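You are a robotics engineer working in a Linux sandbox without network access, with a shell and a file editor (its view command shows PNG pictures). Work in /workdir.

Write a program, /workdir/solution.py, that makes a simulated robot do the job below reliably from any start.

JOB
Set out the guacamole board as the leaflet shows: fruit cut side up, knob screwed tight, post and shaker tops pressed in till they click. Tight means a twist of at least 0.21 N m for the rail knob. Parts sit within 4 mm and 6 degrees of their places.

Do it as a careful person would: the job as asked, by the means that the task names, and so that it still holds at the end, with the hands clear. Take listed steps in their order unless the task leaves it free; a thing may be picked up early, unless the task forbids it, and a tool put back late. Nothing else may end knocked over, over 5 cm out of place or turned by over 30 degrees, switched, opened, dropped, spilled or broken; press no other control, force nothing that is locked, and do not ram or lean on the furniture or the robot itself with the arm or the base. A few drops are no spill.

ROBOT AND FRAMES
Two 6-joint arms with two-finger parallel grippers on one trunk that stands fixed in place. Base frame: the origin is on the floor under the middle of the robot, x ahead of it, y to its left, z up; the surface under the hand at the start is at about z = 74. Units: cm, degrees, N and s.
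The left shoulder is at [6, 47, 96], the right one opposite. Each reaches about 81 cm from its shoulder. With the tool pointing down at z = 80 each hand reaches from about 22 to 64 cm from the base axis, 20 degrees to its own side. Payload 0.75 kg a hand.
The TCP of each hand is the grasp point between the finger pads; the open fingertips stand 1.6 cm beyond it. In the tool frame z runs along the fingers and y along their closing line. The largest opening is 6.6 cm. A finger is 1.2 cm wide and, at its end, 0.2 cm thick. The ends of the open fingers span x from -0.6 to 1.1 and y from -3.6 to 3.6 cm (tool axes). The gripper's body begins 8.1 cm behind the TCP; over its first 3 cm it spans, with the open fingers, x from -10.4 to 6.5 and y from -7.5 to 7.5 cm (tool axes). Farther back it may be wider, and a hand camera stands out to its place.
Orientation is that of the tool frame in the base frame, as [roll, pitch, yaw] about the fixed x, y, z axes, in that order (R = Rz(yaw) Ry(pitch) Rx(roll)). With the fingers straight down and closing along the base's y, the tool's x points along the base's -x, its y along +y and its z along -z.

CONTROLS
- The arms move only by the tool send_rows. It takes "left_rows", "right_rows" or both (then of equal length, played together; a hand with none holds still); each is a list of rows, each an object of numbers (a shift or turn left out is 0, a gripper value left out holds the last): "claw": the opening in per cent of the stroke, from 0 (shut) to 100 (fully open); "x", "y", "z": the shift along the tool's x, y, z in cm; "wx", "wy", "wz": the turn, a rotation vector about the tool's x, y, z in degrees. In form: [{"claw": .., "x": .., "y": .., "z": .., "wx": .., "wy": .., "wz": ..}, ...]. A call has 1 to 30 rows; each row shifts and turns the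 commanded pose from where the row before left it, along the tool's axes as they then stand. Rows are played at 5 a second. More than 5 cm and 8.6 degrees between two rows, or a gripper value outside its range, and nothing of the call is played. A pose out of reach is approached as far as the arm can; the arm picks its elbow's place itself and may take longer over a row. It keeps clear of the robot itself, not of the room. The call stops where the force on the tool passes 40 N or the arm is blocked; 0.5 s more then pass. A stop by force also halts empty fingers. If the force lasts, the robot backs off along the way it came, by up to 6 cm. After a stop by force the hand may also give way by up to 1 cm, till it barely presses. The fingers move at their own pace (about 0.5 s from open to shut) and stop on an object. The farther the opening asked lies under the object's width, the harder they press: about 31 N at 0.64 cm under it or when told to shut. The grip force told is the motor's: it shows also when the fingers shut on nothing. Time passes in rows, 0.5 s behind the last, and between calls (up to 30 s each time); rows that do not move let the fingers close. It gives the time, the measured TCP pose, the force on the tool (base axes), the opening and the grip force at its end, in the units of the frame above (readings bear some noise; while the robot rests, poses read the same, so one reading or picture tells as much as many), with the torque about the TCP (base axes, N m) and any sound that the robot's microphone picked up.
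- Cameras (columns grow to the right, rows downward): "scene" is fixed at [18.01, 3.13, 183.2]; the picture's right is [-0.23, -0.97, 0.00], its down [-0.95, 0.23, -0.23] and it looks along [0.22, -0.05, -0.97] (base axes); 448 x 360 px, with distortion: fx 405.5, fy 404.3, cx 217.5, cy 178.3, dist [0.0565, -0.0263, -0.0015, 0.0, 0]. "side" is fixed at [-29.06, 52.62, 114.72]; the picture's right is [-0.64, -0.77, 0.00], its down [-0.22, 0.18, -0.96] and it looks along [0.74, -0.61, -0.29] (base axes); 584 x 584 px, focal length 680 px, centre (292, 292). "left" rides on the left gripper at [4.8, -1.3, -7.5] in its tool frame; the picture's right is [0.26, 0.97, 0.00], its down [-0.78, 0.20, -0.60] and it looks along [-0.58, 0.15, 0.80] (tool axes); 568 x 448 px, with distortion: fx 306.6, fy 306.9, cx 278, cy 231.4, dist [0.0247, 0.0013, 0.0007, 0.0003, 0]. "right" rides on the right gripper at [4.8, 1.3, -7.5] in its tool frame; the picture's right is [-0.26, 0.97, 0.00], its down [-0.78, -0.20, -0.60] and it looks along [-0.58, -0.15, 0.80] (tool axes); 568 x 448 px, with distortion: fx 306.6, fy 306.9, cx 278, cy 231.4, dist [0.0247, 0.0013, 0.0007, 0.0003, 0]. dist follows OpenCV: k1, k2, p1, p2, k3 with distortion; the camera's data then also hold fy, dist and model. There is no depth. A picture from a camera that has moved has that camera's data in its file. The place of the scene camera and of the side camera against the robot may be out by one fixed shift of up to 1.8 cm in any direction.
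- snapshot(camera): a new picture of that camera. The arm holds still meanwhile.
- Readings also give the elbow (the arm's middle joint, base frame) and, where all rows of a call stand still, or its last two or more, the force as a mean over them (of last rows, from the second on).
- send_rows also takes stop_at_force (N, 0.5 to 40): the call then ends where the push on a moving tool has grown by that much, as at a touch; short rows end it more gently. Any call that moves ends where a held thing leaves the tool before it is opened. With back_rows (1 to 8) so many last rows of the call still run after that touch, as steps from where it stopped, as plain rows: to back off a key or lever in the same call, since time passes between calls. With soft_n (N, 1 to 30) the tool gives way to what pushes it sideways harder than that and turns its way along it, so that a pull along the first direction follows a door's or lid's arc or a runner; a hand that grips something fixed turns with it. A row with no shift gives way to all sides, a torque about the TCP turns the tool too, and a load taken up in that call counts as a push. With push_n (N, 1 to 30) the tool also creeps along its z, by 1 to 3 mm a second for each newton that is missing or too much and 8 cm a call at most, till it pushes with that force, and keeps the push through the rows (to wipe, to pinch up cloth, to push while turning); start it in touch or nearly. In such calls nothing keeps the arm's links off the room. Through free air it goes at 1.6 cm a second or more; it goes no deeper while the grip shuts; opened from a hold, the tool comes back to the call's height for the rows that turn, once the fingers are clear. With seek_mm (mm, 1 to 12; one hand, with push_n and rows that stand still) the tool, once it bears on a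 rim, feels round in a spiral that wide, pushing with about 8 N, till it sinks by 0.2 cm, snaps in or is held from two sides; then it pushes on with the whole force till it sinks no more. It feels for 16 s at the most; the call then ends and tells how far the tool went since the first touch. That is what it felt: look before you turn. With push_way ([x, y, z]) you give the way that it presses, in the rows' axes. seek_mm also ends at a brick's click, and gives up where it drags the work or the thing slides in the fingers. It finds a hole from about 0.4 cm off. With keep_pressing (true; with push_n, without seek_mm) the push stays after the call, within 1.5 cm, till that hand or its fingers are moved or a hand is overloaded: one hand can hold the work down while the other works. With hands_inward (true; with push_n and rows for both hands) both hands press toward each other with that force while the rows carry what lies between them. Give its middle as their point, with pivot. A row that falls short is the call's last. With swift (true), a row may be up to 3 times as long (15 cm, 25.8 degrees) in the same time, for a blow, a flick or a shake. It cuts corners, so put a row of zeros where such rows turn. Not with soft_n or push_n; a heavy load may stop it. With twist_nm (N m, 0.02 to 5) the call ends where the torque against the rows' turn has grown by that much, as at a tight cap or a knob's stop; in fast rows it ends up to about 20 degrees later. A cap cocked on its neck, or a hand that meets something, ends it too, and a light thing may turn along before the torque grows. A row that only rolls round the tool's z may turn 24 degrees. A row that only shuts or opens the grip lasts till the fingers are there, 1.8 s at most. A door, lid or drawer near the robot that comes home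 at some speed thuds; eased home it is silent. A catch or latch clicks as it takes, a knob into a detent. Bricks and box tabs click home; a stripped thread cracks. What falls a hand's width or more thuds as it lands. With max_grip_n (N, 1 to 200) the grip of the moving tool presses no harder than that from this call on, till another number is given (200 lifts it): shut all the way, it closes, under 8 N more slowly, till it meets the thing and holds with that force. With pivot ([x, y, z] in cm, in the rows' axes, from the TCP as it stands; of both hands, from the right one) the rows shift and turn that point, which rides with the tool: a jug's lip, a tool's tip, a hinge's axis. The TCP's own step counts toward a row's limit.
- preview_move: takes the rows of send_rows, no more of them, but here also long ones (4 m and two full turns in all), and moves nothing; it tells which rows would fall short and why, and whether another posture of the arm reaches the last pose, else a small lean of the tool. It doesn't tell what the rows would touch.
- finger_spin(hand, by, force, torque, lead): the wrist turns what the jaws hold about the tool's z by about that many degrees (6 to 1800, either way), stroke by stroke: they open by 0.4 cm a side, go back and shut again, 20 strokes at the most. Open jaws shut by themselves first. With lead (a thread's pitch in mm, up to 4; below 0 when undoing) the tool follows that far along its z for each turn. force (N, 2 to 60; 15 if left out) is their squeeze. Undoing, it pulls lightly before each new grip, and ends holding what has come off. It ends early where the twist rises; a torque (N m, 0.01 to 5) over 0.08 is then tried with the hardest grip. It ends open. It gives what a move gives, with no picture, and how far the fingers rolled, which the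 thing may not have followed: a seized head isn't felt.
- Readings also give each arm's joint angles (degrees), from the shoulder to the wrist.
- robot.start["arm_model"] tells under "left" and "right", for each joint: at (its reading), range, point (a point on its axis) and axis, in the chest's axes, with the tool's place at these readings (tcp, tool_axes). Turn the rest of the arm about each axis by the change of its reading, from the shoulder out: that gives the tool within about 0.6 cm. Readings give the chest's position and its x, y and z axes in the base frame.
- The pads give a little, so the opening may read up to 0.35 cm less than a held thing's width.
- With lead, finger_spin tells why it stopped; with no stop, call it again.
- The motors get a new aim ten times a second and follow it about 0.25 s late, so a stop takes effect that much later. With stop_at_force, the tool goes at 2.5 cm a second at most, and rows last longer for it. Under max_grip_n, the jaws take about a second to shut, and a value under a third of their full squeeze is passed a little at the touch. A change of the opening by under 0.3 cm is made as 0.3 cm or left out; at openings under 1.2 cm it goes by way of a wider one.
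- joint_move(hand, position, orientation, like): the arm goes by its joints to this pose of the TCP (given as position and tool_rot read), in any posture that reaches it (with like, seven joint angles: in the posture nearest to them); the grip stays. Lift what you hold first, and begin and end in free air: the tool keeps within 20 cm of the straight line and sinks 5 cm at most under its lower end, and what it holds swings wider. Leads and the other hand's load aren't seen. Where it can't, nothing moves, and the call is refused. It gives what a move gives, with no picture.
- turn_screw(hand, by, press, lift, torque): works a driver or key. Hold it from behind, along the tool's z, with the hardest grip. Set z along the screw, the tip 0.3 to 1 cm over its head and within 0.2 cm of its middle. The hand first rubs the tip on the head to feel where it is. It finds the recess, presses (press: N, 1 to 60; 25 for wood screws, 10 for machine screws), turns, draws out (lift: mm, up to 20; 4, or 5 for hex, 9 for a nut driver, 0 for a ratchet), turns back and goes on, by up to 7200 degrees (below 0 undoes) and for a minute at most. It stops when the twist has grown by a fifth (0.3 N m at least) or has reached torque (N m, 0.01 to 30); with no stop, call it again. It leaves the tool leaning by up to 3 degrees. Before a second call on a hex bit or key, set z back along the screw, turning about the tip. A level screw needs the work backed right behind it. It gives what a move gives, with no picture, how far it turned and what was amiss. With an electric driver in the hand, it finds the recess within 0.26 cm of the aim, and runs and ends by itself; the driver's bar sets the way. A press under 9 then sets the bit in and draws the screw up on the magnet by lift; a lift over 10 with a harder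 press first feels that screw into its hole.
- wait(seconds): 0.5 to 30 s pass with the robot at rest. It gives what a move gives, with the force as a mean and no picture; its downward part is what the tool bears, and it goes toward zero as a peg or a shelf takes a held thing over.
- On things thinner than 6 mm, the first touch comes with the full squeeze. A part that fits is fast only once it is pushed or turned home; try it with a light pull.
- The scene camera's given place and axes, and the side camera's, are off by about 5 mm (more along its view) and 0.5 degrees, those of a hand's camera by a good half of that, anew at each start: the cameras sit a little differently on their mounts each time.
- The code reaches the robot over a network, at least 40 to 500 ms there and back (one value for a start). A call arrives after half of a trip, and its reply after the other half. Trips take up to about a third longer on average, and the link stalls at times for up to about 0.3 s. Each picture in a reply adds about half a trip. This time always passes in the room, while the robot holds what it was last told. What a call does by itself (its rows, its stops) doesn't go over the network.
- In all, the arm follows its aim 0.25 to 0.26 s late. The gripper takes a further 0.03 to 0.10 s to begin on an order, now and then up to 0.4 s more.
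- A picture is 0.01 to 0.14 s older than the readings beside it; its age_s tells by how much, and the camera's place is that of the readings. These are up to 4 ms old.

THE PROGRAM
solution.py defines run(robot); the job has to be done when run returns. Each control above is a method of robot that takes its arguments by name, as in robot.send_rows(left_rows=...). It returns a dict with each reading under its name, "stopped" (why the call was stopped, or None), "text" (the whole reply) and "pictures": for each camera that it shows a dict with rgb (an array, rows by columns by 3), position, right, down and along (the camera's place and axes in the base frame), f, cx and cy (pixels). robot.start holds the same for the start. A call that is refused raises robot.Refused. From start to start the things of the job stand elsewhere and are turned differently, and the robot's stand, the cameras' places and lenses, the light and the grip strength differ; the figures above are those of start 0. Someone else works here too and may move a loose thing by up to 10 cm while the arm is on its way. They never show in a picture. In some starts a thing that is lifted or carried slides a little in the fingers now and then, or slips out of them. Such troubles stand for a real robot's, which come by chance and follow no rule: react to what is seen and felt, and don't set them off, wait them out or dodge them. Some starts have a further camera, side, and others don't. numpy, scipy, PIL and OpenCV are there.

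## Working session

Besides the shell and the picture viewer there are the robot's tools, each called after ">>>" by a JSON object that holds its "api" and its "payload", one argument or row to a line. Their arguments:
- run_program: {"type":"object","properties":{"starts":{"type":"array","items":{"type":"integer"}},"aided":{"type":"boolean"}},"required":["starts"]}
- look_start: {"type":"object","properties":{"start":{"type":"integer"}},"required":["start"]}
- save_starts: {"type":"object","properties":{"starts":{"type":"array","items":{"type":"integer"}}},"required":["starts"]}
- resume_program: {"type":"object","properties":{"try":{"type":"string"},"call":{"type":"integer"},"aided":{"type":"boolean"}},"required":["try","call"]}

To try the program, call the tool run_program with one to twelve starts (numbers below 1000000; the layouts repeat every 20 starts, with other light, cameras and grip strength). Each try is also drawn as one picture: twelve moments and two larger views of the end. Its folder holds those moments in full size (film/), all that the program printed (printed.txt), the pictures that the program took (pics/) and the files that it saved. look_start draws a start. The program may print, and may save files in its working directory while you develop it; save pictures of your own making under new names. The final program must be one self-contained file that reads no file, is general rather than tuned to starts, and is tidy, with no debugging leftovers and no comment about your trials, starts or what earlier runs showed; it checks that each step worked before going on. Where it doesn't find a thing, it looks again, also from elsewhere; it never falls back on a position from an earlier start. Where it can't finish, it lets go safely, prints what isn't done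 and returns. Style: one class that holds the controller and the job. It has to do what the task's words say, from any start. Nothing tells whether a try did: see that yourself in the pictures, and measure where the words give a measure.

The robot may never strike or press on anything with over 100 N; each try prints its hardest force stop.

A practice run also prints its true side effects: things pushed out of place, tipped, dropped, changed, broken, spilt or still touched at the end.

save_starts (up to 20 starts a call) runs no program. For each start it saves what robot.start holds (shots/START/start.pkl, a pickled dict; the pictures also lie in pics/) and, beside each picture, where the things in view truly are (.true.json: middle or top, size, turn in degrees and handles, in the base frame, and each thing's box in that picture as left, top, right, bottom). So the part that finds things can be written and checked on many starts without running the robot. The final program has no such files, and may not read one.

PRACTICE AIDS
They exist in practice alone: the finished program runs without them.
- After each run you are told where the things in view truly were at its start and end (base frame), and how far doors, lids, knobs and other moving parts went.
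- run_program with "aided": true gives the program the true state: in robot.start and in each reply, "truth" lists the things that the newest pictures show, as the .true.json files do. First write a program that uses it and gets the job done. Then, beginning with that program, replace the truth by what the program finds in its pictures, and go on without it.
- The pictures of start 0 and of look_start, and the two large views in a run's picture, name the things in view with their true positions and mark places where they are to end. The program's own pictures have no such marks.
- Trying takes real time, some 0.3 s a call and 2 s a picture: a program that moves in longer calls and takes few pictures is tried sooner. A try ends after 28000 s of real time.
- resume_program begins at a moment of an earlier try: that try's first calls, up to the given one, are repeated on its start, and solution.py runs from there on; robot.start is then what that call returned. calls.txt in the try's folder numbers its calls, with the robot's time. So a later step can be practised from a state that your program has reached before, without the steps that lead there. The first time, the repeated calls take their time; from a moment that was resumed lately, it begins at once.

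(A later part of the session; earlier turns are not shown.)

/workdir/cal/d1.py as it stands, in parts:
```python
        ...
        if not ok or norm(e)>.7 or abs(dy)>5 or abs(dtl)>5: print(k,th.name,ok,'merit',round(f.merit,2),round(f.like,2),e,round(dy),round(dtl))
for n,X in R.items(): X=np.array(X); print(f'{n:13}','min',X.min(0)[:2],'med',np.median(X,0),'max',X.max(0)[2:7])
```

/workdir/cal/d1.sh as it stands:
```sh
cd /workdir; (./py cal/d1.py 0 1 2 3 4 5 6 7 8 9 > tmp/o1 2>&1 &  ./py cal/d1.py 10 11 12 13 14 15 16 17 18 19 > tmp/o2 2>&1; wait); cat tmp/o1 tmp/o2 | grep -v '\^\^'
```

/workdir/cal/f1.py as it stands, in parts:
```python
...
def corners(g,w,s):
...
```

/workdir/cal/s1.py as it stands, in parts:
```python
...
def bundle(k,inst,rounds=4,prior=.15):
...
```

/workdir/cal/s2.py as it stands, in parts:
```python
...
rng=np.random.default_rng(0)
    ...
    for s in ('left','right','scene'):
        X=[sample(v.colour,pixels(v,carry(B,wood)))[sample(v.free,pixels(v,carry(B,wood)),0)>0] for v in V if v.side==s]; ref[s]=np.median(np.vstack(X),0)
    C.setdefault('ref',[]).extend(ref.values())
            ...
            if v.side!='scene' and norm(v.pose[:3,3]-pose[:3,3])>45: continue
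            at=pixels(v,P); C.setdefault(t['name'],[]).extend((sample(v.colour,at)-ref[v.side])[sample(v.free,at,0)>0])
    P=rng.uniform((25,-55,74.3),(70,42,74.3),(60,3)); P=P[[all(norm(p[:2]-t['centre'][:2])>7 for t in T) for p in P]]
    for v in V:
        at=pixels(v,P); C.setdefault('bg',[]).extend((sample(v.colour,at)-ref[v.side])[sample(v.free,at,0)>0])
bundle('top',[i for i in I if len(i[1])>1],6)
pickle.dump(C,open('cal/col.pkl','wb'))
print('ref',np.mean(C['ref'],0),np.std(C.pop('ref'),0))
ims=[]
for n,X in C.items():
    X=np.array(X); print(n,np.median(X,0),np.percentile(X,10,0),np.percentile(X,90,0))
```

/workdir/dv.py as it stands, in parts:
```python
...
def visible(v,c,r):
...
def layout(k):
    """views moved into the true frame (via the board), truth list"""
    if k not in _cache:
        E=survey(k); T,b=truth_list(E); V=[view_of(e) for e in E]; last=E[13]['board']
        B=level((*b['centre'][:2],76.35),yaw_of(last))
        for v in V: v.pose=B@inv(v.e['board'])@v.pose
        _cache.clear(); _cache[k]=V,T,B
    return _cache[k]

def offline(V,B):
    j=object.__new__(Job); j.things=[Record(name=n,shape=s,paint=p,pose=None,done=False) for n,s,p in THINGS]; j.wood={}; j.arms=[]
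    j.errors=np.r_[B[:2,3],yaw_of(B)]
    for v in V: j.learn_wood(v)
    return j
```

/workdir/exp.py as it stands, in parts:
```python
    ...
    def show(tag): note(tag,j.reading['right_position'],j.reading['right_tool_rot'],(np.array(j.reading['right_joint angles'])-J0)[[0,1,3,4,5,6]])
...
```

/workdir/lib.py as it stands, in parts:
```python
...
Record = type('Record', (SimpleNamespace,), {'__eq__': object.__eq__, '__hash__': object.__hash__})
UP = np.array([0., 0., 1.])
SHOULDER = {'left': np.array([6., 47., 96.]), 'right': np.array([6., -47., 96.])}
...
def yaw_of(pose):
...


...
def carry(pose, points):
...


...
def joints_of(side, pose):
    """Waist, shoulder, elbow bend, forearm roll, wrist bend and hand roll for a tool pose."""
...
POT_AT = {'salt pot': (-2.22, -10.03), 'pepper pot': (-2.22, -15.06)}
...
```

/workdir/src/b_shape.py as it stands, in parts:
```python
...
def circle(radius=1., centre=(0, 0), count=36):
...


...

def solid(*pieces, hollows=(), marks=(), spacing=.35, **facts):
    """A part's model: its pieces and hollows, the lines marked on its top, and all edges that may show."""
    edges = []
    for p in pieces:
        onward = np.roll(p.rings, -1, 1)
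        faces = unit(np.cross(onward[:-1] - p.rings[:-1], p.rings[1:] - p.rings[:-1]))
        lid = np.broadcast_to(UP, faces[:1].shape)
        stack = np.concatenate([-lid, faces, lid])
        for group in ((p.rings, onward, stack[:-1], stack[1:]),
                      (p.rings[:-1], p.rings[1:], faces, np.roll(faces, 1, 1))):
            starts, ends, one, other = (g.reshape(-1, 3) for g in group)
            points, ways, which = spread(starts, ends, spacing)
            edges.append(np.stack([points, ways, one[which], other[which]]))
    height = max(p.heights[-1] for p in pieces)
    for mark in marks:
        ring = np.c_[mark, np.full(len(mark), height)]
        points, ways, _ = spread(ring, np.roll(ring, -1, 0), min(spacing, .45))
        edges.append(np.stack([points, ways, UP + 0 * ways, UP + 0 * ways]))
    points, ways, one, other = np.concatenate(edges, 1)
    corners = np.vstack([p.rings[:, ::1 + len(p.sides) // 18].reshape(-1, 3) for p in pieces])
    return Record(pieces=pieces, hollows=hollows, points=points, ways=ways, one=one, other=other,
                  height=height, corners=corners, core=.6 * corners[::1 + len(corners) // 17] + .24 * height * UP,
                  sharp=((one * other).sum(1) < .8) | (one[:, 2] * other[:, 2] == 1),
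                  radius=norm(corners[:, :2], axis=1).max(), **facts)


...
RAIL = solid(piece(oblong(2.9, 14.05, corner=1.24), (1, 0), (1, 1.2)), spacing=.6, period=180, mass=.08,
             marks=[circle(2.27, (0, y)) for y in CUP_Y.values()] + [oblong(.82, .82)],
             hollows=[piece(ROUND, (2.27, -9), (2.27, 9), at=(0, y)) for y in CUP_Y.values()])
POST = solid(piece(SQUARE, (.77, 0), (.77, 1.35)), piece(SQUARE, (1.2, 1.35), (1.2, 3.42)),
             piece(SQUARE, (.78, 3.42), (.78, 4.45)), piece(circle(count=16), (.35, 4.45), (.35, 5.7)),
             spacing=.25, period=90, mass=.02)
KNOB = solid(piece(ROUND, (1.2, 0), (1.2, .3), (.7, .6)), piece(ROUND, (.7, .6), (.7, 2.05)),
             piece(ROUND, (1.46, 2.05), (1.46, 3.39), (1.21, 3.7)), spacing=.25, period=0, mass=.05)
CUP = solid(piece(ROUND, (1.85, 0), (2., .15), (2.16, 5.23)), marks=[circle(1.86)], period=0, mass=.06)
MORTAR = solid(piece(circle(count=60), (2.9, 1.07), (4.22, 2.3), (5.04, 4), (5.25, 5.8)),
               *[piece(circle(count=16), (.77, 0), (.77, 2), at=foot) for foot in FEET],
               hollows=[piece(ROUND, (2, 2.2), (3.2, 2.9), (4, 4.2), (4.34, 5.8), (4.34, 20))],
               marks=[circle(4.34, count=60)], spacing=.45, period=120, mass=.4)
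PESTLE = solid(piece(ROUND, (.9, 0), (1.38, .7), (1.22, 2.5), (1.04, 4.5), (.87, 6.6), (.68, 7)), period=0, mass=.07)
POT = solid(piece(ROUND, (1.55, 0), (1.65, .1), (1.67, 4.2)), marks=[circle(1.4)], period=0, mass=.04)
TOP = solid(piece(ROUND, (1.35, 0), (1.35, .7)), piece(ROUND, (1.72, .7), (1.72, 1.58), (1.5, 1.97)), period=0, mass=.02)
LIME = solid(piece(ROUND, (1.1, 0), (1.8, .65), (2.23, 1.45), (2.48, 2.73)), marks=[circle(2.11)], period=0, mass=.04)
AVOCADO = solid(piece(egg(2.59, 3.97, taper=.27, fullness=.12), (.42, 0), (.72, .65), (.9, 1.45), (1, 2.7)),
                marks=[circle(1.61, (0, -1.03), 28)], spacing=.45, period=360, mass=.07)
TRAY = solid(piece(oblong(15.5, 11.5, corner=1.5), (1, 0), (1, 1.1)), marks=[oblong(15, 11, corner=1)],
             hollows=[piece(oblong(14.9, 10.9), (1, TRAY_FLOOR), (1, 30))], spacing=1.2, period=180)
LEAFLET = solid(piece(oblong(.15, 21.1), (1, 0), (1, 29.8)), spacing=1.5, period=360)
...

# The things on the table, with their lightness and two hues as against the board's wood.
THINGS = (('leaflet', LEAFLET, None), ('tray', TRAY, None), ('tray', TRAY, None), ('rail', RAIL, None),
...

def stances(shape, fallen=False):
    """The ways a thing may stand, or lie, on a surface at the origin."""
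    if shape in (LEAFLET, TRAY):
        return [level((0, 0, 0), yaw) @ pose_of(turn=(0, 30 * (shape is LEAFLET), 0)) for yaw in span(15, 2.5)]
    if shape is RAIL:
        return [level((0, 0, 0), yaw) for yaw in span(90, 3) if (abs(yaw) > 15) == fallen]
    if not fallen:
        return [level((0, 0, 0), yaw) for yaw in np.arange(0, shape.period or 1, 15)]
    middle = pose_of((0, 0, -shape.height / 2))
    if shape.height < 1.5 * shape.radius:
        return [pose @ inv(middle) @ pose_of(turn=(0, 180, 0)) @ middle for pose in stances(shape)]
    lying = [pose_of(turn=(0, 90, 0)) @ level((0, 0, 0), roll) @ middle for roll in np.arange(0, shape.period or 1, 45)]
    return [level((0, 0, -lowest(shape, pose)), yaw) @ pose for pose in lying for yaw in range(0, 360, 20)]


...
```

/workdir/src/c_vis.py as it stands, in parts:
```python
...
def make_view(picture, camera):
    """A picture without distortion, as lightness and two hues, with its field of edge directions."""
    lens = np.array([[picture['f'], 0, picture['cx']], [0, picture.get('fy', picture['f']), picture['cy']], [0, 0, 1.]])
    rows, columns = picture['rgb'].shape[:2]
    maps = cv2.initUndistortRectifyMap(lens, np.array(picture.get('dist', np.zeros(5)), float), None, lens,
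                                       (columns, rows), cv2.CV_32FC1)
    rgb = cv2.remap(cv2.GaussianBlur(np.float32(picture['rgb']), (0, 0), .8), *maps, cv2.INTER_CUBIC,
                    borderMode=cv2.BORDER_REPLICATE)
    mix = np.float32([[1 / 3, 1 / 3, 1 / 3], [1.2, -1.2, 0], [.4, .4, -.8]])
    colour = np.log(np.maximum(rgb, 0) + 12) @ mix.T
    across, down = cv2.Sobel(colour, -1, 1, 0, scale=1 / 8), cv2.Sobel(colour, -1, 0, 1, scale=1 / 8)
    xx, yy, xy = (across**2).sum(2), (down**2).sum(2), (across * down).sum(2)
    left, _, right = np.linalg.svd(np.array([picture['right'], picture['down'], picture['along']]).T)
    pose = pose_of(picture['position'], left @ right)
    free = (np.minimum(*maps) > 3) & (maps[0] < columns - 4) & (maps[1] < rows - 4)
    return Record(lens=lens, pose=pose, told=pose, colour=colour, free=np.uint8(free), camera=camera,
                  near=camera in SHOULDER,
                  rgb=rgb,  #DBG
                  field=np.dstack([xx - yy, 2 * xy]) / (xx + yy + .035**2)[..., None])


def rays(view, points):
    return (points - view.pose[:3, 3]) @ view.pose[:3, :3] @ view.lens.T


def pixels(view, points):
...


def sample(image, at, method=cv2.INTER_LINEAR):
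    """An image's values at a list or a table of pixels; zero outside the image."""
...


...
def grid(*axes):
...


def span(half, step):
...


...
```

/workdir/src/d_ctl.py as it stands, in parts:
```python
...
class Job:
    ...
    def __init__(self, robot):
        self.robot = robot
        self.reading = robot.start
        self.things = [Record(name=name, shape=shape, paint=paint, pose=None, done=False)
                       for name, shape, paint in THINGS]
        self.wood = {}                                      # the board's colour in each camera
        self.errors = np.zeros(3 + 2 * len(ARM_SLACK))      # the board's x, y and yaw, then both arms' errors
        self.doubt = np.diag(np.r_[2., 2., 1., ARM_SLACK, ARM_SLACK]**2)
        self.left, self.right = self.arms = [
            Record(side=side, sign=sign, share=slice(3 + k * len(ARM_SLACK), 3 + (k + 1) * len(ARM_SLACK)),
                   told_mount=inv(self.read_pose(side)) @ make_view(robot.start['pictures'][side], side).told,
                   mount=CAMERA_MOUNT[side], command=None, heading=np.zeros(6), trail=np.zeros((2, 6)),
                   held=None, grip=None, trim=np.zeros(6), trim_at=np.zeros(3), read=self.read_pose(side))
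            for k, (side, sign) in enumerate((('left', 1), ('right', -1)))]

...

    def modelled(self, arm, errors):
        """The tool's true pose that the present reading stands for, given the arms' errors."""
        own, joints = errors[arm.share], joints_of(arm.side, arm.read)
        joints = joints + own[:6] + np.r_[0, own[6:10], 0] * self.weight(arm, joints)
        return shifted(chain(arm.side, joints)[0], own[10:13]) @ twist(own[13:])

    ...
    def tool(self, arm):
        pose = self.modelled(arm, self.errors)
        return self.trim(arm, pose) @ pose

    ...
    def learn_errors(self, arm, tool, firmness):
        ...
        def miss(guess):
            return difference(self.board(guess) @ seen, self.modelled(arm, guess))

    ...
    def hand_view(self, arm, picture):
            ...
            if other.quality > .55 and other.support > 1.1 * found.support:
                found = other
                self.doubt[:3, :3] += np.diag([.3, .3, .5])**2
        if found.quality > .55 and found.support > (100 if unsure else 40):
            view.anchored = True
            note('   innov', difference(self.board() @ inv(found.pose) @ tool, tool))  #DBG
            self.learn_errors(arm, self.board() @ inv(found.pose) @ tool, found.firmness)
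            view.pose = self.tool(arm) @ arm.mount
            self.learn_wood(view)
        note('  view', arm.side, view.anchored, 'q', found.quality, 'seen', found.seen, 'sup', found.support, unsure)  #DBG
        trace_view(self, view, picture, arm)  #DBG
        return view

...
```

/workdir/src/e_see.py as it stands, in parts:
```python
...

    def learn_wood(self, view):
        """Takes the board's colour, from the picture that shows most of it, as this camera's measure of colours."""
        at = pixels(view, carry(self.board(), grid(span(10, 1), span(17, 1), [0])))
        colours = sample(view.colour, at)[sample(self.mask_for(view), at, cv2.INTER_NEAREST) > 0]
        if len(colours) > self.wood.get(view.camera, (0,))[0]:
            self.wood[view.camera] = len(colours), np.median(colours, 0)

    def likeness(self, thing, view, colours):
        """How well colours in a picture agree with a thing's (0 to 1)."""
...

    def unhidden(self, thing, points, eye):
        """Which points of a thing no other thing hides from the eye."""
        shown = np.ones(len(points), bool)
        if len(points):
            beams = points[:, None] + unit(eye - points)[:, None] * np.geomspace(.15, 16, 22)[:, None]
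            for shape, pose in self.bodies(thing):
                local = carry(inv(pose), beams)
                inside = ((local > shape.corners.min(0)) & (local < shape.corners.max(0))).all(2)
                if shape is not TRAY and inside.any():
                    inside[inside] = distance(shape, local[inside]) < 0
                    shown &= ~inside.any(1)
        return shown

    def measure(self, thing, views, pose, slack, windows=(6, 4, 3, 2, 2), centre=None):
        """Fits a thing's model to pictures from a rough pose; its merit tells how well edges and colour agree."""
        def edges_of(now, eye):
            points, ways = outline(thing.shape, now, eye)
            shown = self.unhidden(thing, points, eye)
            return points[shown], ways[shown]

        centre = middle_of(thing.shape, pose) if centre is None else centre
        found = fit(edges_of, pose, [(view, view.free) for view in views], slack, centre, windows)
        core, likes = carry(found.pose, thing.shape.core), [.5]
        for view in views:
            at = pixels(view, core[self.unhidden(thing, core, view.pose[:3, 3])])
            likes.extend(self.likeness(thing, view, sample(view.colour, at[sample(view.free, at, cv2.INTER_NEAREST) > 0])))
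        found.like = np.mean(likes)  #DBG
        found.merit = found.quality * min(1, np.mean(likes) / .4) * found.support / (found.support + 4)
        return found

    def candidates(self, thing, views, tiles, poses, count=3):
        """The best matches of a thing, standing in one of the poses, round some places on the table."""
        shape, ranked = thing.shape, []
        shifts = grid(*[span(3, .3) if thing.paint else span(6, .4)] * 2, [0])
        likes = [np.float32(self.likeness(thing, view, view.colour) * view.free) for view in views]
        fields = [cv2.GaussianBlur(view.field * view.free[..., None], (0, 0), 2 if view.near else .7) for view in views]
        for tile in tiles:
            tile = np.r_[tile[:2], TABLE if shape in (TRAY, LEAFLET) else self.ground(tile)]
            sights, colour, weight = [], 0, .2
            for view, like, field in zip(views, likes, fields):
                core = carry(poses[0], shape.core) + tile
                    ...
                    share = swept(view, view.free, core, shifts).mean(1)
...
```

```bash
cd /workdir && python - <<'E'
s=open('cal/s2.py').read()
s=s.replace("ref[s]=np.median(np.vstack(X),0)","ref[s]=np.median(np.vstack([sample(v.colour,pixels(v,carry(B,[(*POT_AT['salt pot'],-.6)]))) for v in V if v.side==s and visible(v,carry(B,(*POT_AT['salt pot'],-.6)),.5)]+[np.zeros((0,3))]),0)")
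s=s.replace("-ref[v.side]","-np.median(v.colour[v.free>0][::40,0])*np.array([1,0,0])").replace("bundle('top'","#bundle('top'")
s=s.replace("print('ref',np.mean(C['ref'],0),np.std(C.pop('ref'),0))","print('ref',np.nanpercentile(C.pop('ref')[1::3],[0,10,50,90,100],0).T)")
s=s.replace("np.percentile(X,10,0),np.percentile(X,90,0)","np.percentile(X,16,0),np.percentile(X,84,0)")
s=s.replace("    P=rng.uniform((25","""    t=[t for t in T if t['name']=='rail post'][0]
    for v in V[2:7]:
        c=np.array(t['centre'])+2.3*UP
        if t['tilt']<5 and visible(v,c,1):
            X=sample(v.colour,pixels(v,c+grid(span(.5,.1),span(.5,.1),[0]))); C.setdefault('stud',[]).append(X[np.argsort(X[:,2])[-20]]-np.median(v.colour[v.free>0][::40,0])*np.array([1,0,0]))
    P=rng.uniform((25""")
open('cal/s2.py','w').write(s)
E
./py cal/s2.py 2>&1 | grep -v -i warn
```

```text
ref [[ 5.06  5.22  5.3   5.44  5.57]
 [-0.03 -0.    0.04  0.08  0.14]
 [-0.    0.01  0.04  0.07  0.12]]
cup rail [0.62 0.13 0.24] [0.43 0.11 0.21] [0.68 0.18 0.28]
onion cup [-0.05  0.44 -0.01] [-0.43  0.17 -0.08] [0.44 0.62 0.08]
tomato cup [-0.36  1.02  0.6 ] [-0.61  0.84  0.48] [-0.08  1.19  0.69]
cilantro cup [-0.42 -0.46  0.4 ] [-0.7  -0.65  0.28] [-0.18 -0.23  0.5 ]
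chili cup [-0.14  0.31  0.92] [-0.37 -0.1   0.48] [0.11 0.41 1.29]
stone mortar [-0.42  0.03  0.02] [-0.72 -0.01 -0.01] [-0.23  0.11  0.12]
stone pestle [-0.54  0.08  0.1 ] [-0.71  0.05  0.06] [-0.38  0.14  0.16]
halved avocado [0.16 0.06 0.55] [-0.21 -0.03  0.44] [0.45 0.13 0.65]
halved lime [ 0.39 -0.06  0.52] [ 0.24 -0.09  0.36] [ 0.54 -0.02  0.66]
salt pot [0.52 0.06 0.07] [0.21 0.   0.02] [0.66 0.15 0.24]
pepper pot [-0.55  0.16  0.19] [-0.72  0.11  0.11] [-0.42  0.21  0.32]
rail post [0.02 0.25 0.4 ] [-0.21  0.19  0.33] [0.27 0.3  0.48]
rail knob [0.24 0.27 0.77] [-0.26  0.18  0.64] [0.47 0.35 0.93]
top [0.26 0.06 0.1 ] [-0.03  0.01  0.01] [0.64 0.12 0.2 ]
stud [-0.2   0.33  0.82] [-0.33  0.3   0.73] [-0.01  0.37  0.88]
bg [0.02 0.33 0.4 ] [-0.21  0.17  0.23] [0.3  0.47 0.5 ]
```

```bash
cd /workdir && python - <<'E'
s=open('src/b_shape.py').read()
a=s.index("# The things on the table"); b=s.index("def stances")
s=s[:a]+'''# The things on the table, each with its lightness and two hues.
THINGS = (('leaflet', LEAFLET, None), ('tray', TRAY, None), ('tray', TRAY, None), ('rail', RAIL, None),
          ('mortar', MORTAR, (-.42, .04, .04)), ('onion cup', CUP, (-.05, .33, 0)),
          ('tomato cup', CUP, (-.36, .85, .53)), ('cilantro cup', CUP, (-.42, -.3, .35)),
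          ('lime', LIME, (.39, -.06, .42)), ('lime', LIME, (.39, -.06, .42)),
          ('avocado', AVOCADO, (.16, .04, .5)), ('avocado', AVOCADO, (.16, .04, .5)),
          ('chili cup', CUP, (-.14, .2, .72)), ('knob', KNOB, (.15, .25, .72)),
          ('pestle', PESTLE, (-.54, .06, .08)), ('pepper pot', POT, (-.6, .1, .13)),
          ('salt pot', POT, (.47, .05, .06)), ('shaker top', TOP, (.3, .04, .05)),
          ('shaker top', TOP, (.3, .04, .05)), ('post', POST, (-.05, .3, .74)))


'''+s[b:]
s=s.replace("def solid(*pieces, hollows=(), marks=(), spacing=.35, **facts):","def solid(*pieces, hollows=(), marks=(), spacing=.35, core=None, **facts):")
s=s.replace('''and all edges that may show."""''','''and all edges that may show.

    Its core is some points inside it, at which a picture shows the part's colour from any side.
    """''')
s=s.replace("    return Record(pieces=pieces, hollows","    if core is None:\n        core = .6 * corners[::1 + len(corners) // 17] + .24 * height * UP\n    return Record(pieces=pieces, hollows").replace("core=.6 * corners[::1 + len(corners) // 17] + .24 * height * UP,","core=core,")
s=s.replace("spacing=.25, period=90, mass=.02)","core=np.c_[circle(.12, count=8), (4.9, 5.4) * 4], spacing=.25, period=90, mass=.02)")
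open('src/b_shape.py','w').write(s)

s=open('src/c_vis.py').read()
s=s.replace("    across, down = cv2.Sobel","    colour[..., 0] -= np.percentile(colour[::8, ::8, 0], 65 if camera in SHOULDER else 50)\n    across, down = cv2.Sobel")
s=s.replace("def rays(view","""def likeness(colours, paint):
    \"\"\"How well colours agree with a paint (0 to 1); hues that are stronger than a strong one count less.\"\"\"
    if paint is None:
        return np.ones(colours.shape[:-1], np.float32)
    off = (colours - np.float32(paint)) / np.float32((.45, .16, .16))
    stronger = (off * paint > 0) & (np.abs(paint) > (9, .28, .28))
    return np.exp(-.5 * (np.where(stronger, .3 * off, off)**2).sum(-1))


def rays(view""",1)
open('src/c_vis.py','w').write(s)

s=open('src/d_ctl.py').read()
s=s.replace("        self.wood = {}                                      # the board's colour in each camera\n","").replace("            self.learn_wood(view)\n","")
s=s.replace('''    def modelled(self, arm, errors):
        """The tool's true pose that the present reading stands for, given the arms' errors."""
        own, joints = errors[arm.share], joints_of(arm.side, arm.read)''','''    def modelled(self, arm, read, errors):
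        """The tool's true pose that a reading stands for, given the arms' errors."""
        own, joints = errors[arm.share], joints_of(arm.side, read)''').replace("self.modelled(arm, self.errors)","self.modelled(arm, arm.read, self.errors)").replace("self.modelled(arm, guess)","self.modelled(arm, arm.read, guess)")
open('src/d_ctl.py','w').write(s)

s=open('src/e_see.py').read()
a=s.index("    def learn_wood"); b=s.index("    def unhidden")
s=s[:a]+s[b:]
s=s.replace("likes.extend(self.likeness(thing, view, sample(view.colour, at[sample(view.free, at, cv2.INTER_NEAREST) > 0])))","at = at[sample(view.free, at, cv2.INTER_NEAREST) > 0]\n            likes.extend(likeness(sample(view.colour, at), thing.paint))")
s=s.replace("np.float32(self.likeness(thing, view, view.colour) * view.free)","likeness(view.colour, thing.paint) * view.free")
open('src/e_see.py','w').write(s)

s=open('dv.py').read()
s=s.replace("    for v in V: j.learn_wood(v)\n","")
s=s.replace("        for v in V: v.pose=B@inv(v.e['board'])@v.pose\n","""        j=object.__new__(Job)
        for v in V:
            if v.anchored==False:
                a=Record(side=v.side,held=None,share=slice(3,22) if v.side=='left' else slice(22,41)); v.pose=B@inv(last)@j.modelled(a,v.e['read'],E[13]['errors'])@v.e['mount']
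            else: v.pose=B@inv(v.e['board'])@v.pose
""")
s=s.replace("76.35),yaw_of(last))","76.35),np.clip(yaw_of(last),b['yaw']+89.7,b['yaw']+90.3))")
open('dv.py','w').write(s)
E
./build.py lib; sed -i "s/'med',np.median(X,0),/'med',np.median(X,0)[[0,1,3,4,7]],/" cal/d1.py; sh cal/d1.sh
```

```text
0 mortar True merit 0.72 0.83 [-0.36 -0.16  0.18] -6 -1
1 mortar True merit 0.68 0.73 [-0.26 -0.25  0.29] -33 1
1 chili cup True merit 0.4 0.4 [-10.45  16.97   1.87] 0 9
3 post False merit 0.21 0.44 [-33.76  -5.92   1.22] 0 -88
4 mortar True merit 0.74 0.83 [-0.3   0.11  0.  ] -6 0
6 mortar True merit 0.66 0.85 [-0.03  0.04  0.02] 15 0
6 avocado True merit 0.82 0.68 [-0.19  0.06  0.24] 1 6
8 mortar True merit 0.71 0.8 [-0.27 -0.13  0.22] -6 1
leaflet       min [0.86 0.97] med [0.89 0.98 0.   0.43 2.45] max [0.   0.   0.49 0.   0.  ]
tray          min [0.61 0.99] med [0.69 0.99 0.   0.09 3.4 ] max [0.  0.  0.3 0.  0. ]
rail          min [0.89 0.99] med [0.93 0.99 0.12 0.12 2.68] max [0.73 0.19 0.14 0.82 0.32]
mortar        min [0.66 0.73] med [0.73 0.83 0.29 0.16 1.99] max [ 0.    0.39  0.29 32.71  1.73]
onion cup     min [0.73 0.45] med [ 0.8   0.5   0.18 -0.07  0.55] max [0.41 0.28 0.03 0.   1.02]
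tomato cup    min [0.72 0.61] med [0.8  0.69 0.16 0.05 0.59] max [0.43 0.36 0.1  0.   0.96]
cilantro cup  min [0.75 0.57] med [0.79 0.67 0.18 0.12 0.59] max [0.32 0.37 0.18 0.   1.33]
lime          min [0.84 0.67] med [0.88 0.87 0.17 0.19 0.64] max [0.67 0.38 0.37 0.   3.76]
avocado       min [0.8  0.62] med [0.87 0.71 0.22 0.2  3.2 ] max [0.7  0.52 0.43 4.01 6.43]
chili cup     min [0.4  0.21] med [ 0.66  0.39  0.23 -0.09  0.75] max [ 0.43 19.93  1.87  0.    9.08]
knob          min [0.76 0.42] med [0.81 0.59 0.15 0.22 1.06] max [0.35 0.36 0.33 0.   2.62]
pestle        min [0.71 0.71] med [0.75 0.85 0.22 0.03 0.72] max [0.63 0.29 0.32 0.   2.62]
pepper pot    min [0.7  0.48] med [0.75 0.66 0.22 0.05 0.72] max [0.66 0.31 0.25 0.   1.37]
salt pot      min [0.64 0.53] med [0.69 0.66 0.15 0.06 0.8 ] max [0.55 0.21 0.13 0.   1.41]
shaker top    min [0.72 0.53] med [ 0.78  0.68  0.13 -0.02  0.87] max [0.52 0.4  0.16 0.   3.24]
post          min [0.21 0.44] med [ 0.55  0.71  0.29 -0.09  5.03] max [ 0.36 34.28  1.22  2.58 87.77]
13 shaker top True merit 0.86 0.96 [-0.63  0.03  0.37] 0 1
15 mortar True merit 0.77 0.81 [-0.2   0.05  0.04] -6 1
15 chili cup False merit 0.33 0.17 [ 0.15 -0.14 -0.16] 0 1
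19 mortar True merit 0.74 0.82 [-0.32 -0.    0.05] -5 1
19 post False merit 0.33 0.5 [  1.56 -58.03  -0.2 ] 0 -69
leaflet       min [0.85 0.97] med [0.9  0.98 0.   0.46 2.38] max [0.   0.   0.47 0.   0.  ]
tray          min [0.65 0.99] med [0.71 0.99 0.   0.14 3.15] max [0.   0.   0.31 0.   0.  ]
rail          min [0.88 0.99] med [0.92 0.99 0.09 0.11 2.56] max [0.74 0.18 0.13 0.8  0.33]
mortar        min [0.63 0.75] med [0.74 0.83 0.23 0.13 2.21] max [0.   0.45 0.27 6.05 1.68]
onion cup     min [0.74 0.46] med [ 0.79  0.5   0.19 -0.08  0.53] max [0.48 0.29 0.01 0.   0.96]
tomato cup    min [0.76 0.64] med [0.8  0.7  0.16 0.01 0.59] max [0.36 0.34 0.12 0.   1.02]
cilantro cup  min [0.74 0.6 ] med [0.79 0.67 0.16 0.04 0.59] max [0.32 0.38 0.18 0.   2.5 ]
lime          min [0.83 0.67] med [0.89 0.83 0.18 0.17 0.6 ] max [0.66 0.29 0.39 0.   2.47]
avocado       min [0.79 0.61] med [0.88 0.73 0.18 0.17 2.77] max [0.61 0.44 0.43 2.48 3.69]
chili cup     min [0.33 0.17] med [ 0.59  0.29  0.23 -0.09  0.71] max [0.36 0.46 0.1  0.   3.37]
knob          min [0.78 0.42] med [0.81 0.52 0.15 0.18 0.92] max [0.62 0.31 0.38 0.   4.01]
pestle        min [0.73 0.55] med [0.77 0.82 0.21 0.02 0.72] max [0.55 0.25 0.14 0.   1.25]
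pepper pot    min [0.7  0.42] med [0.77 0.6  0.22 0.05 0.76] max [0.77 0.28 0.08 0.   2.22]
salt pot      min [0.64 0.45] med [0.69 0.62 0.13 0.04 0.8 ] max [0.68 0.23 0.1  0.   1.91]
shaker top    min [0.68 0.39] med [ 0.8   0.64  0.09 -0.03  0.89] max [0.55 0.63 0.37 0.   2.11]
post          min [0.33 0.5 ] med [ 0.56  0.68  0.19 -0.23  4.42] max [ 0.33 58.05 -0.03  2.11 69.03]
```

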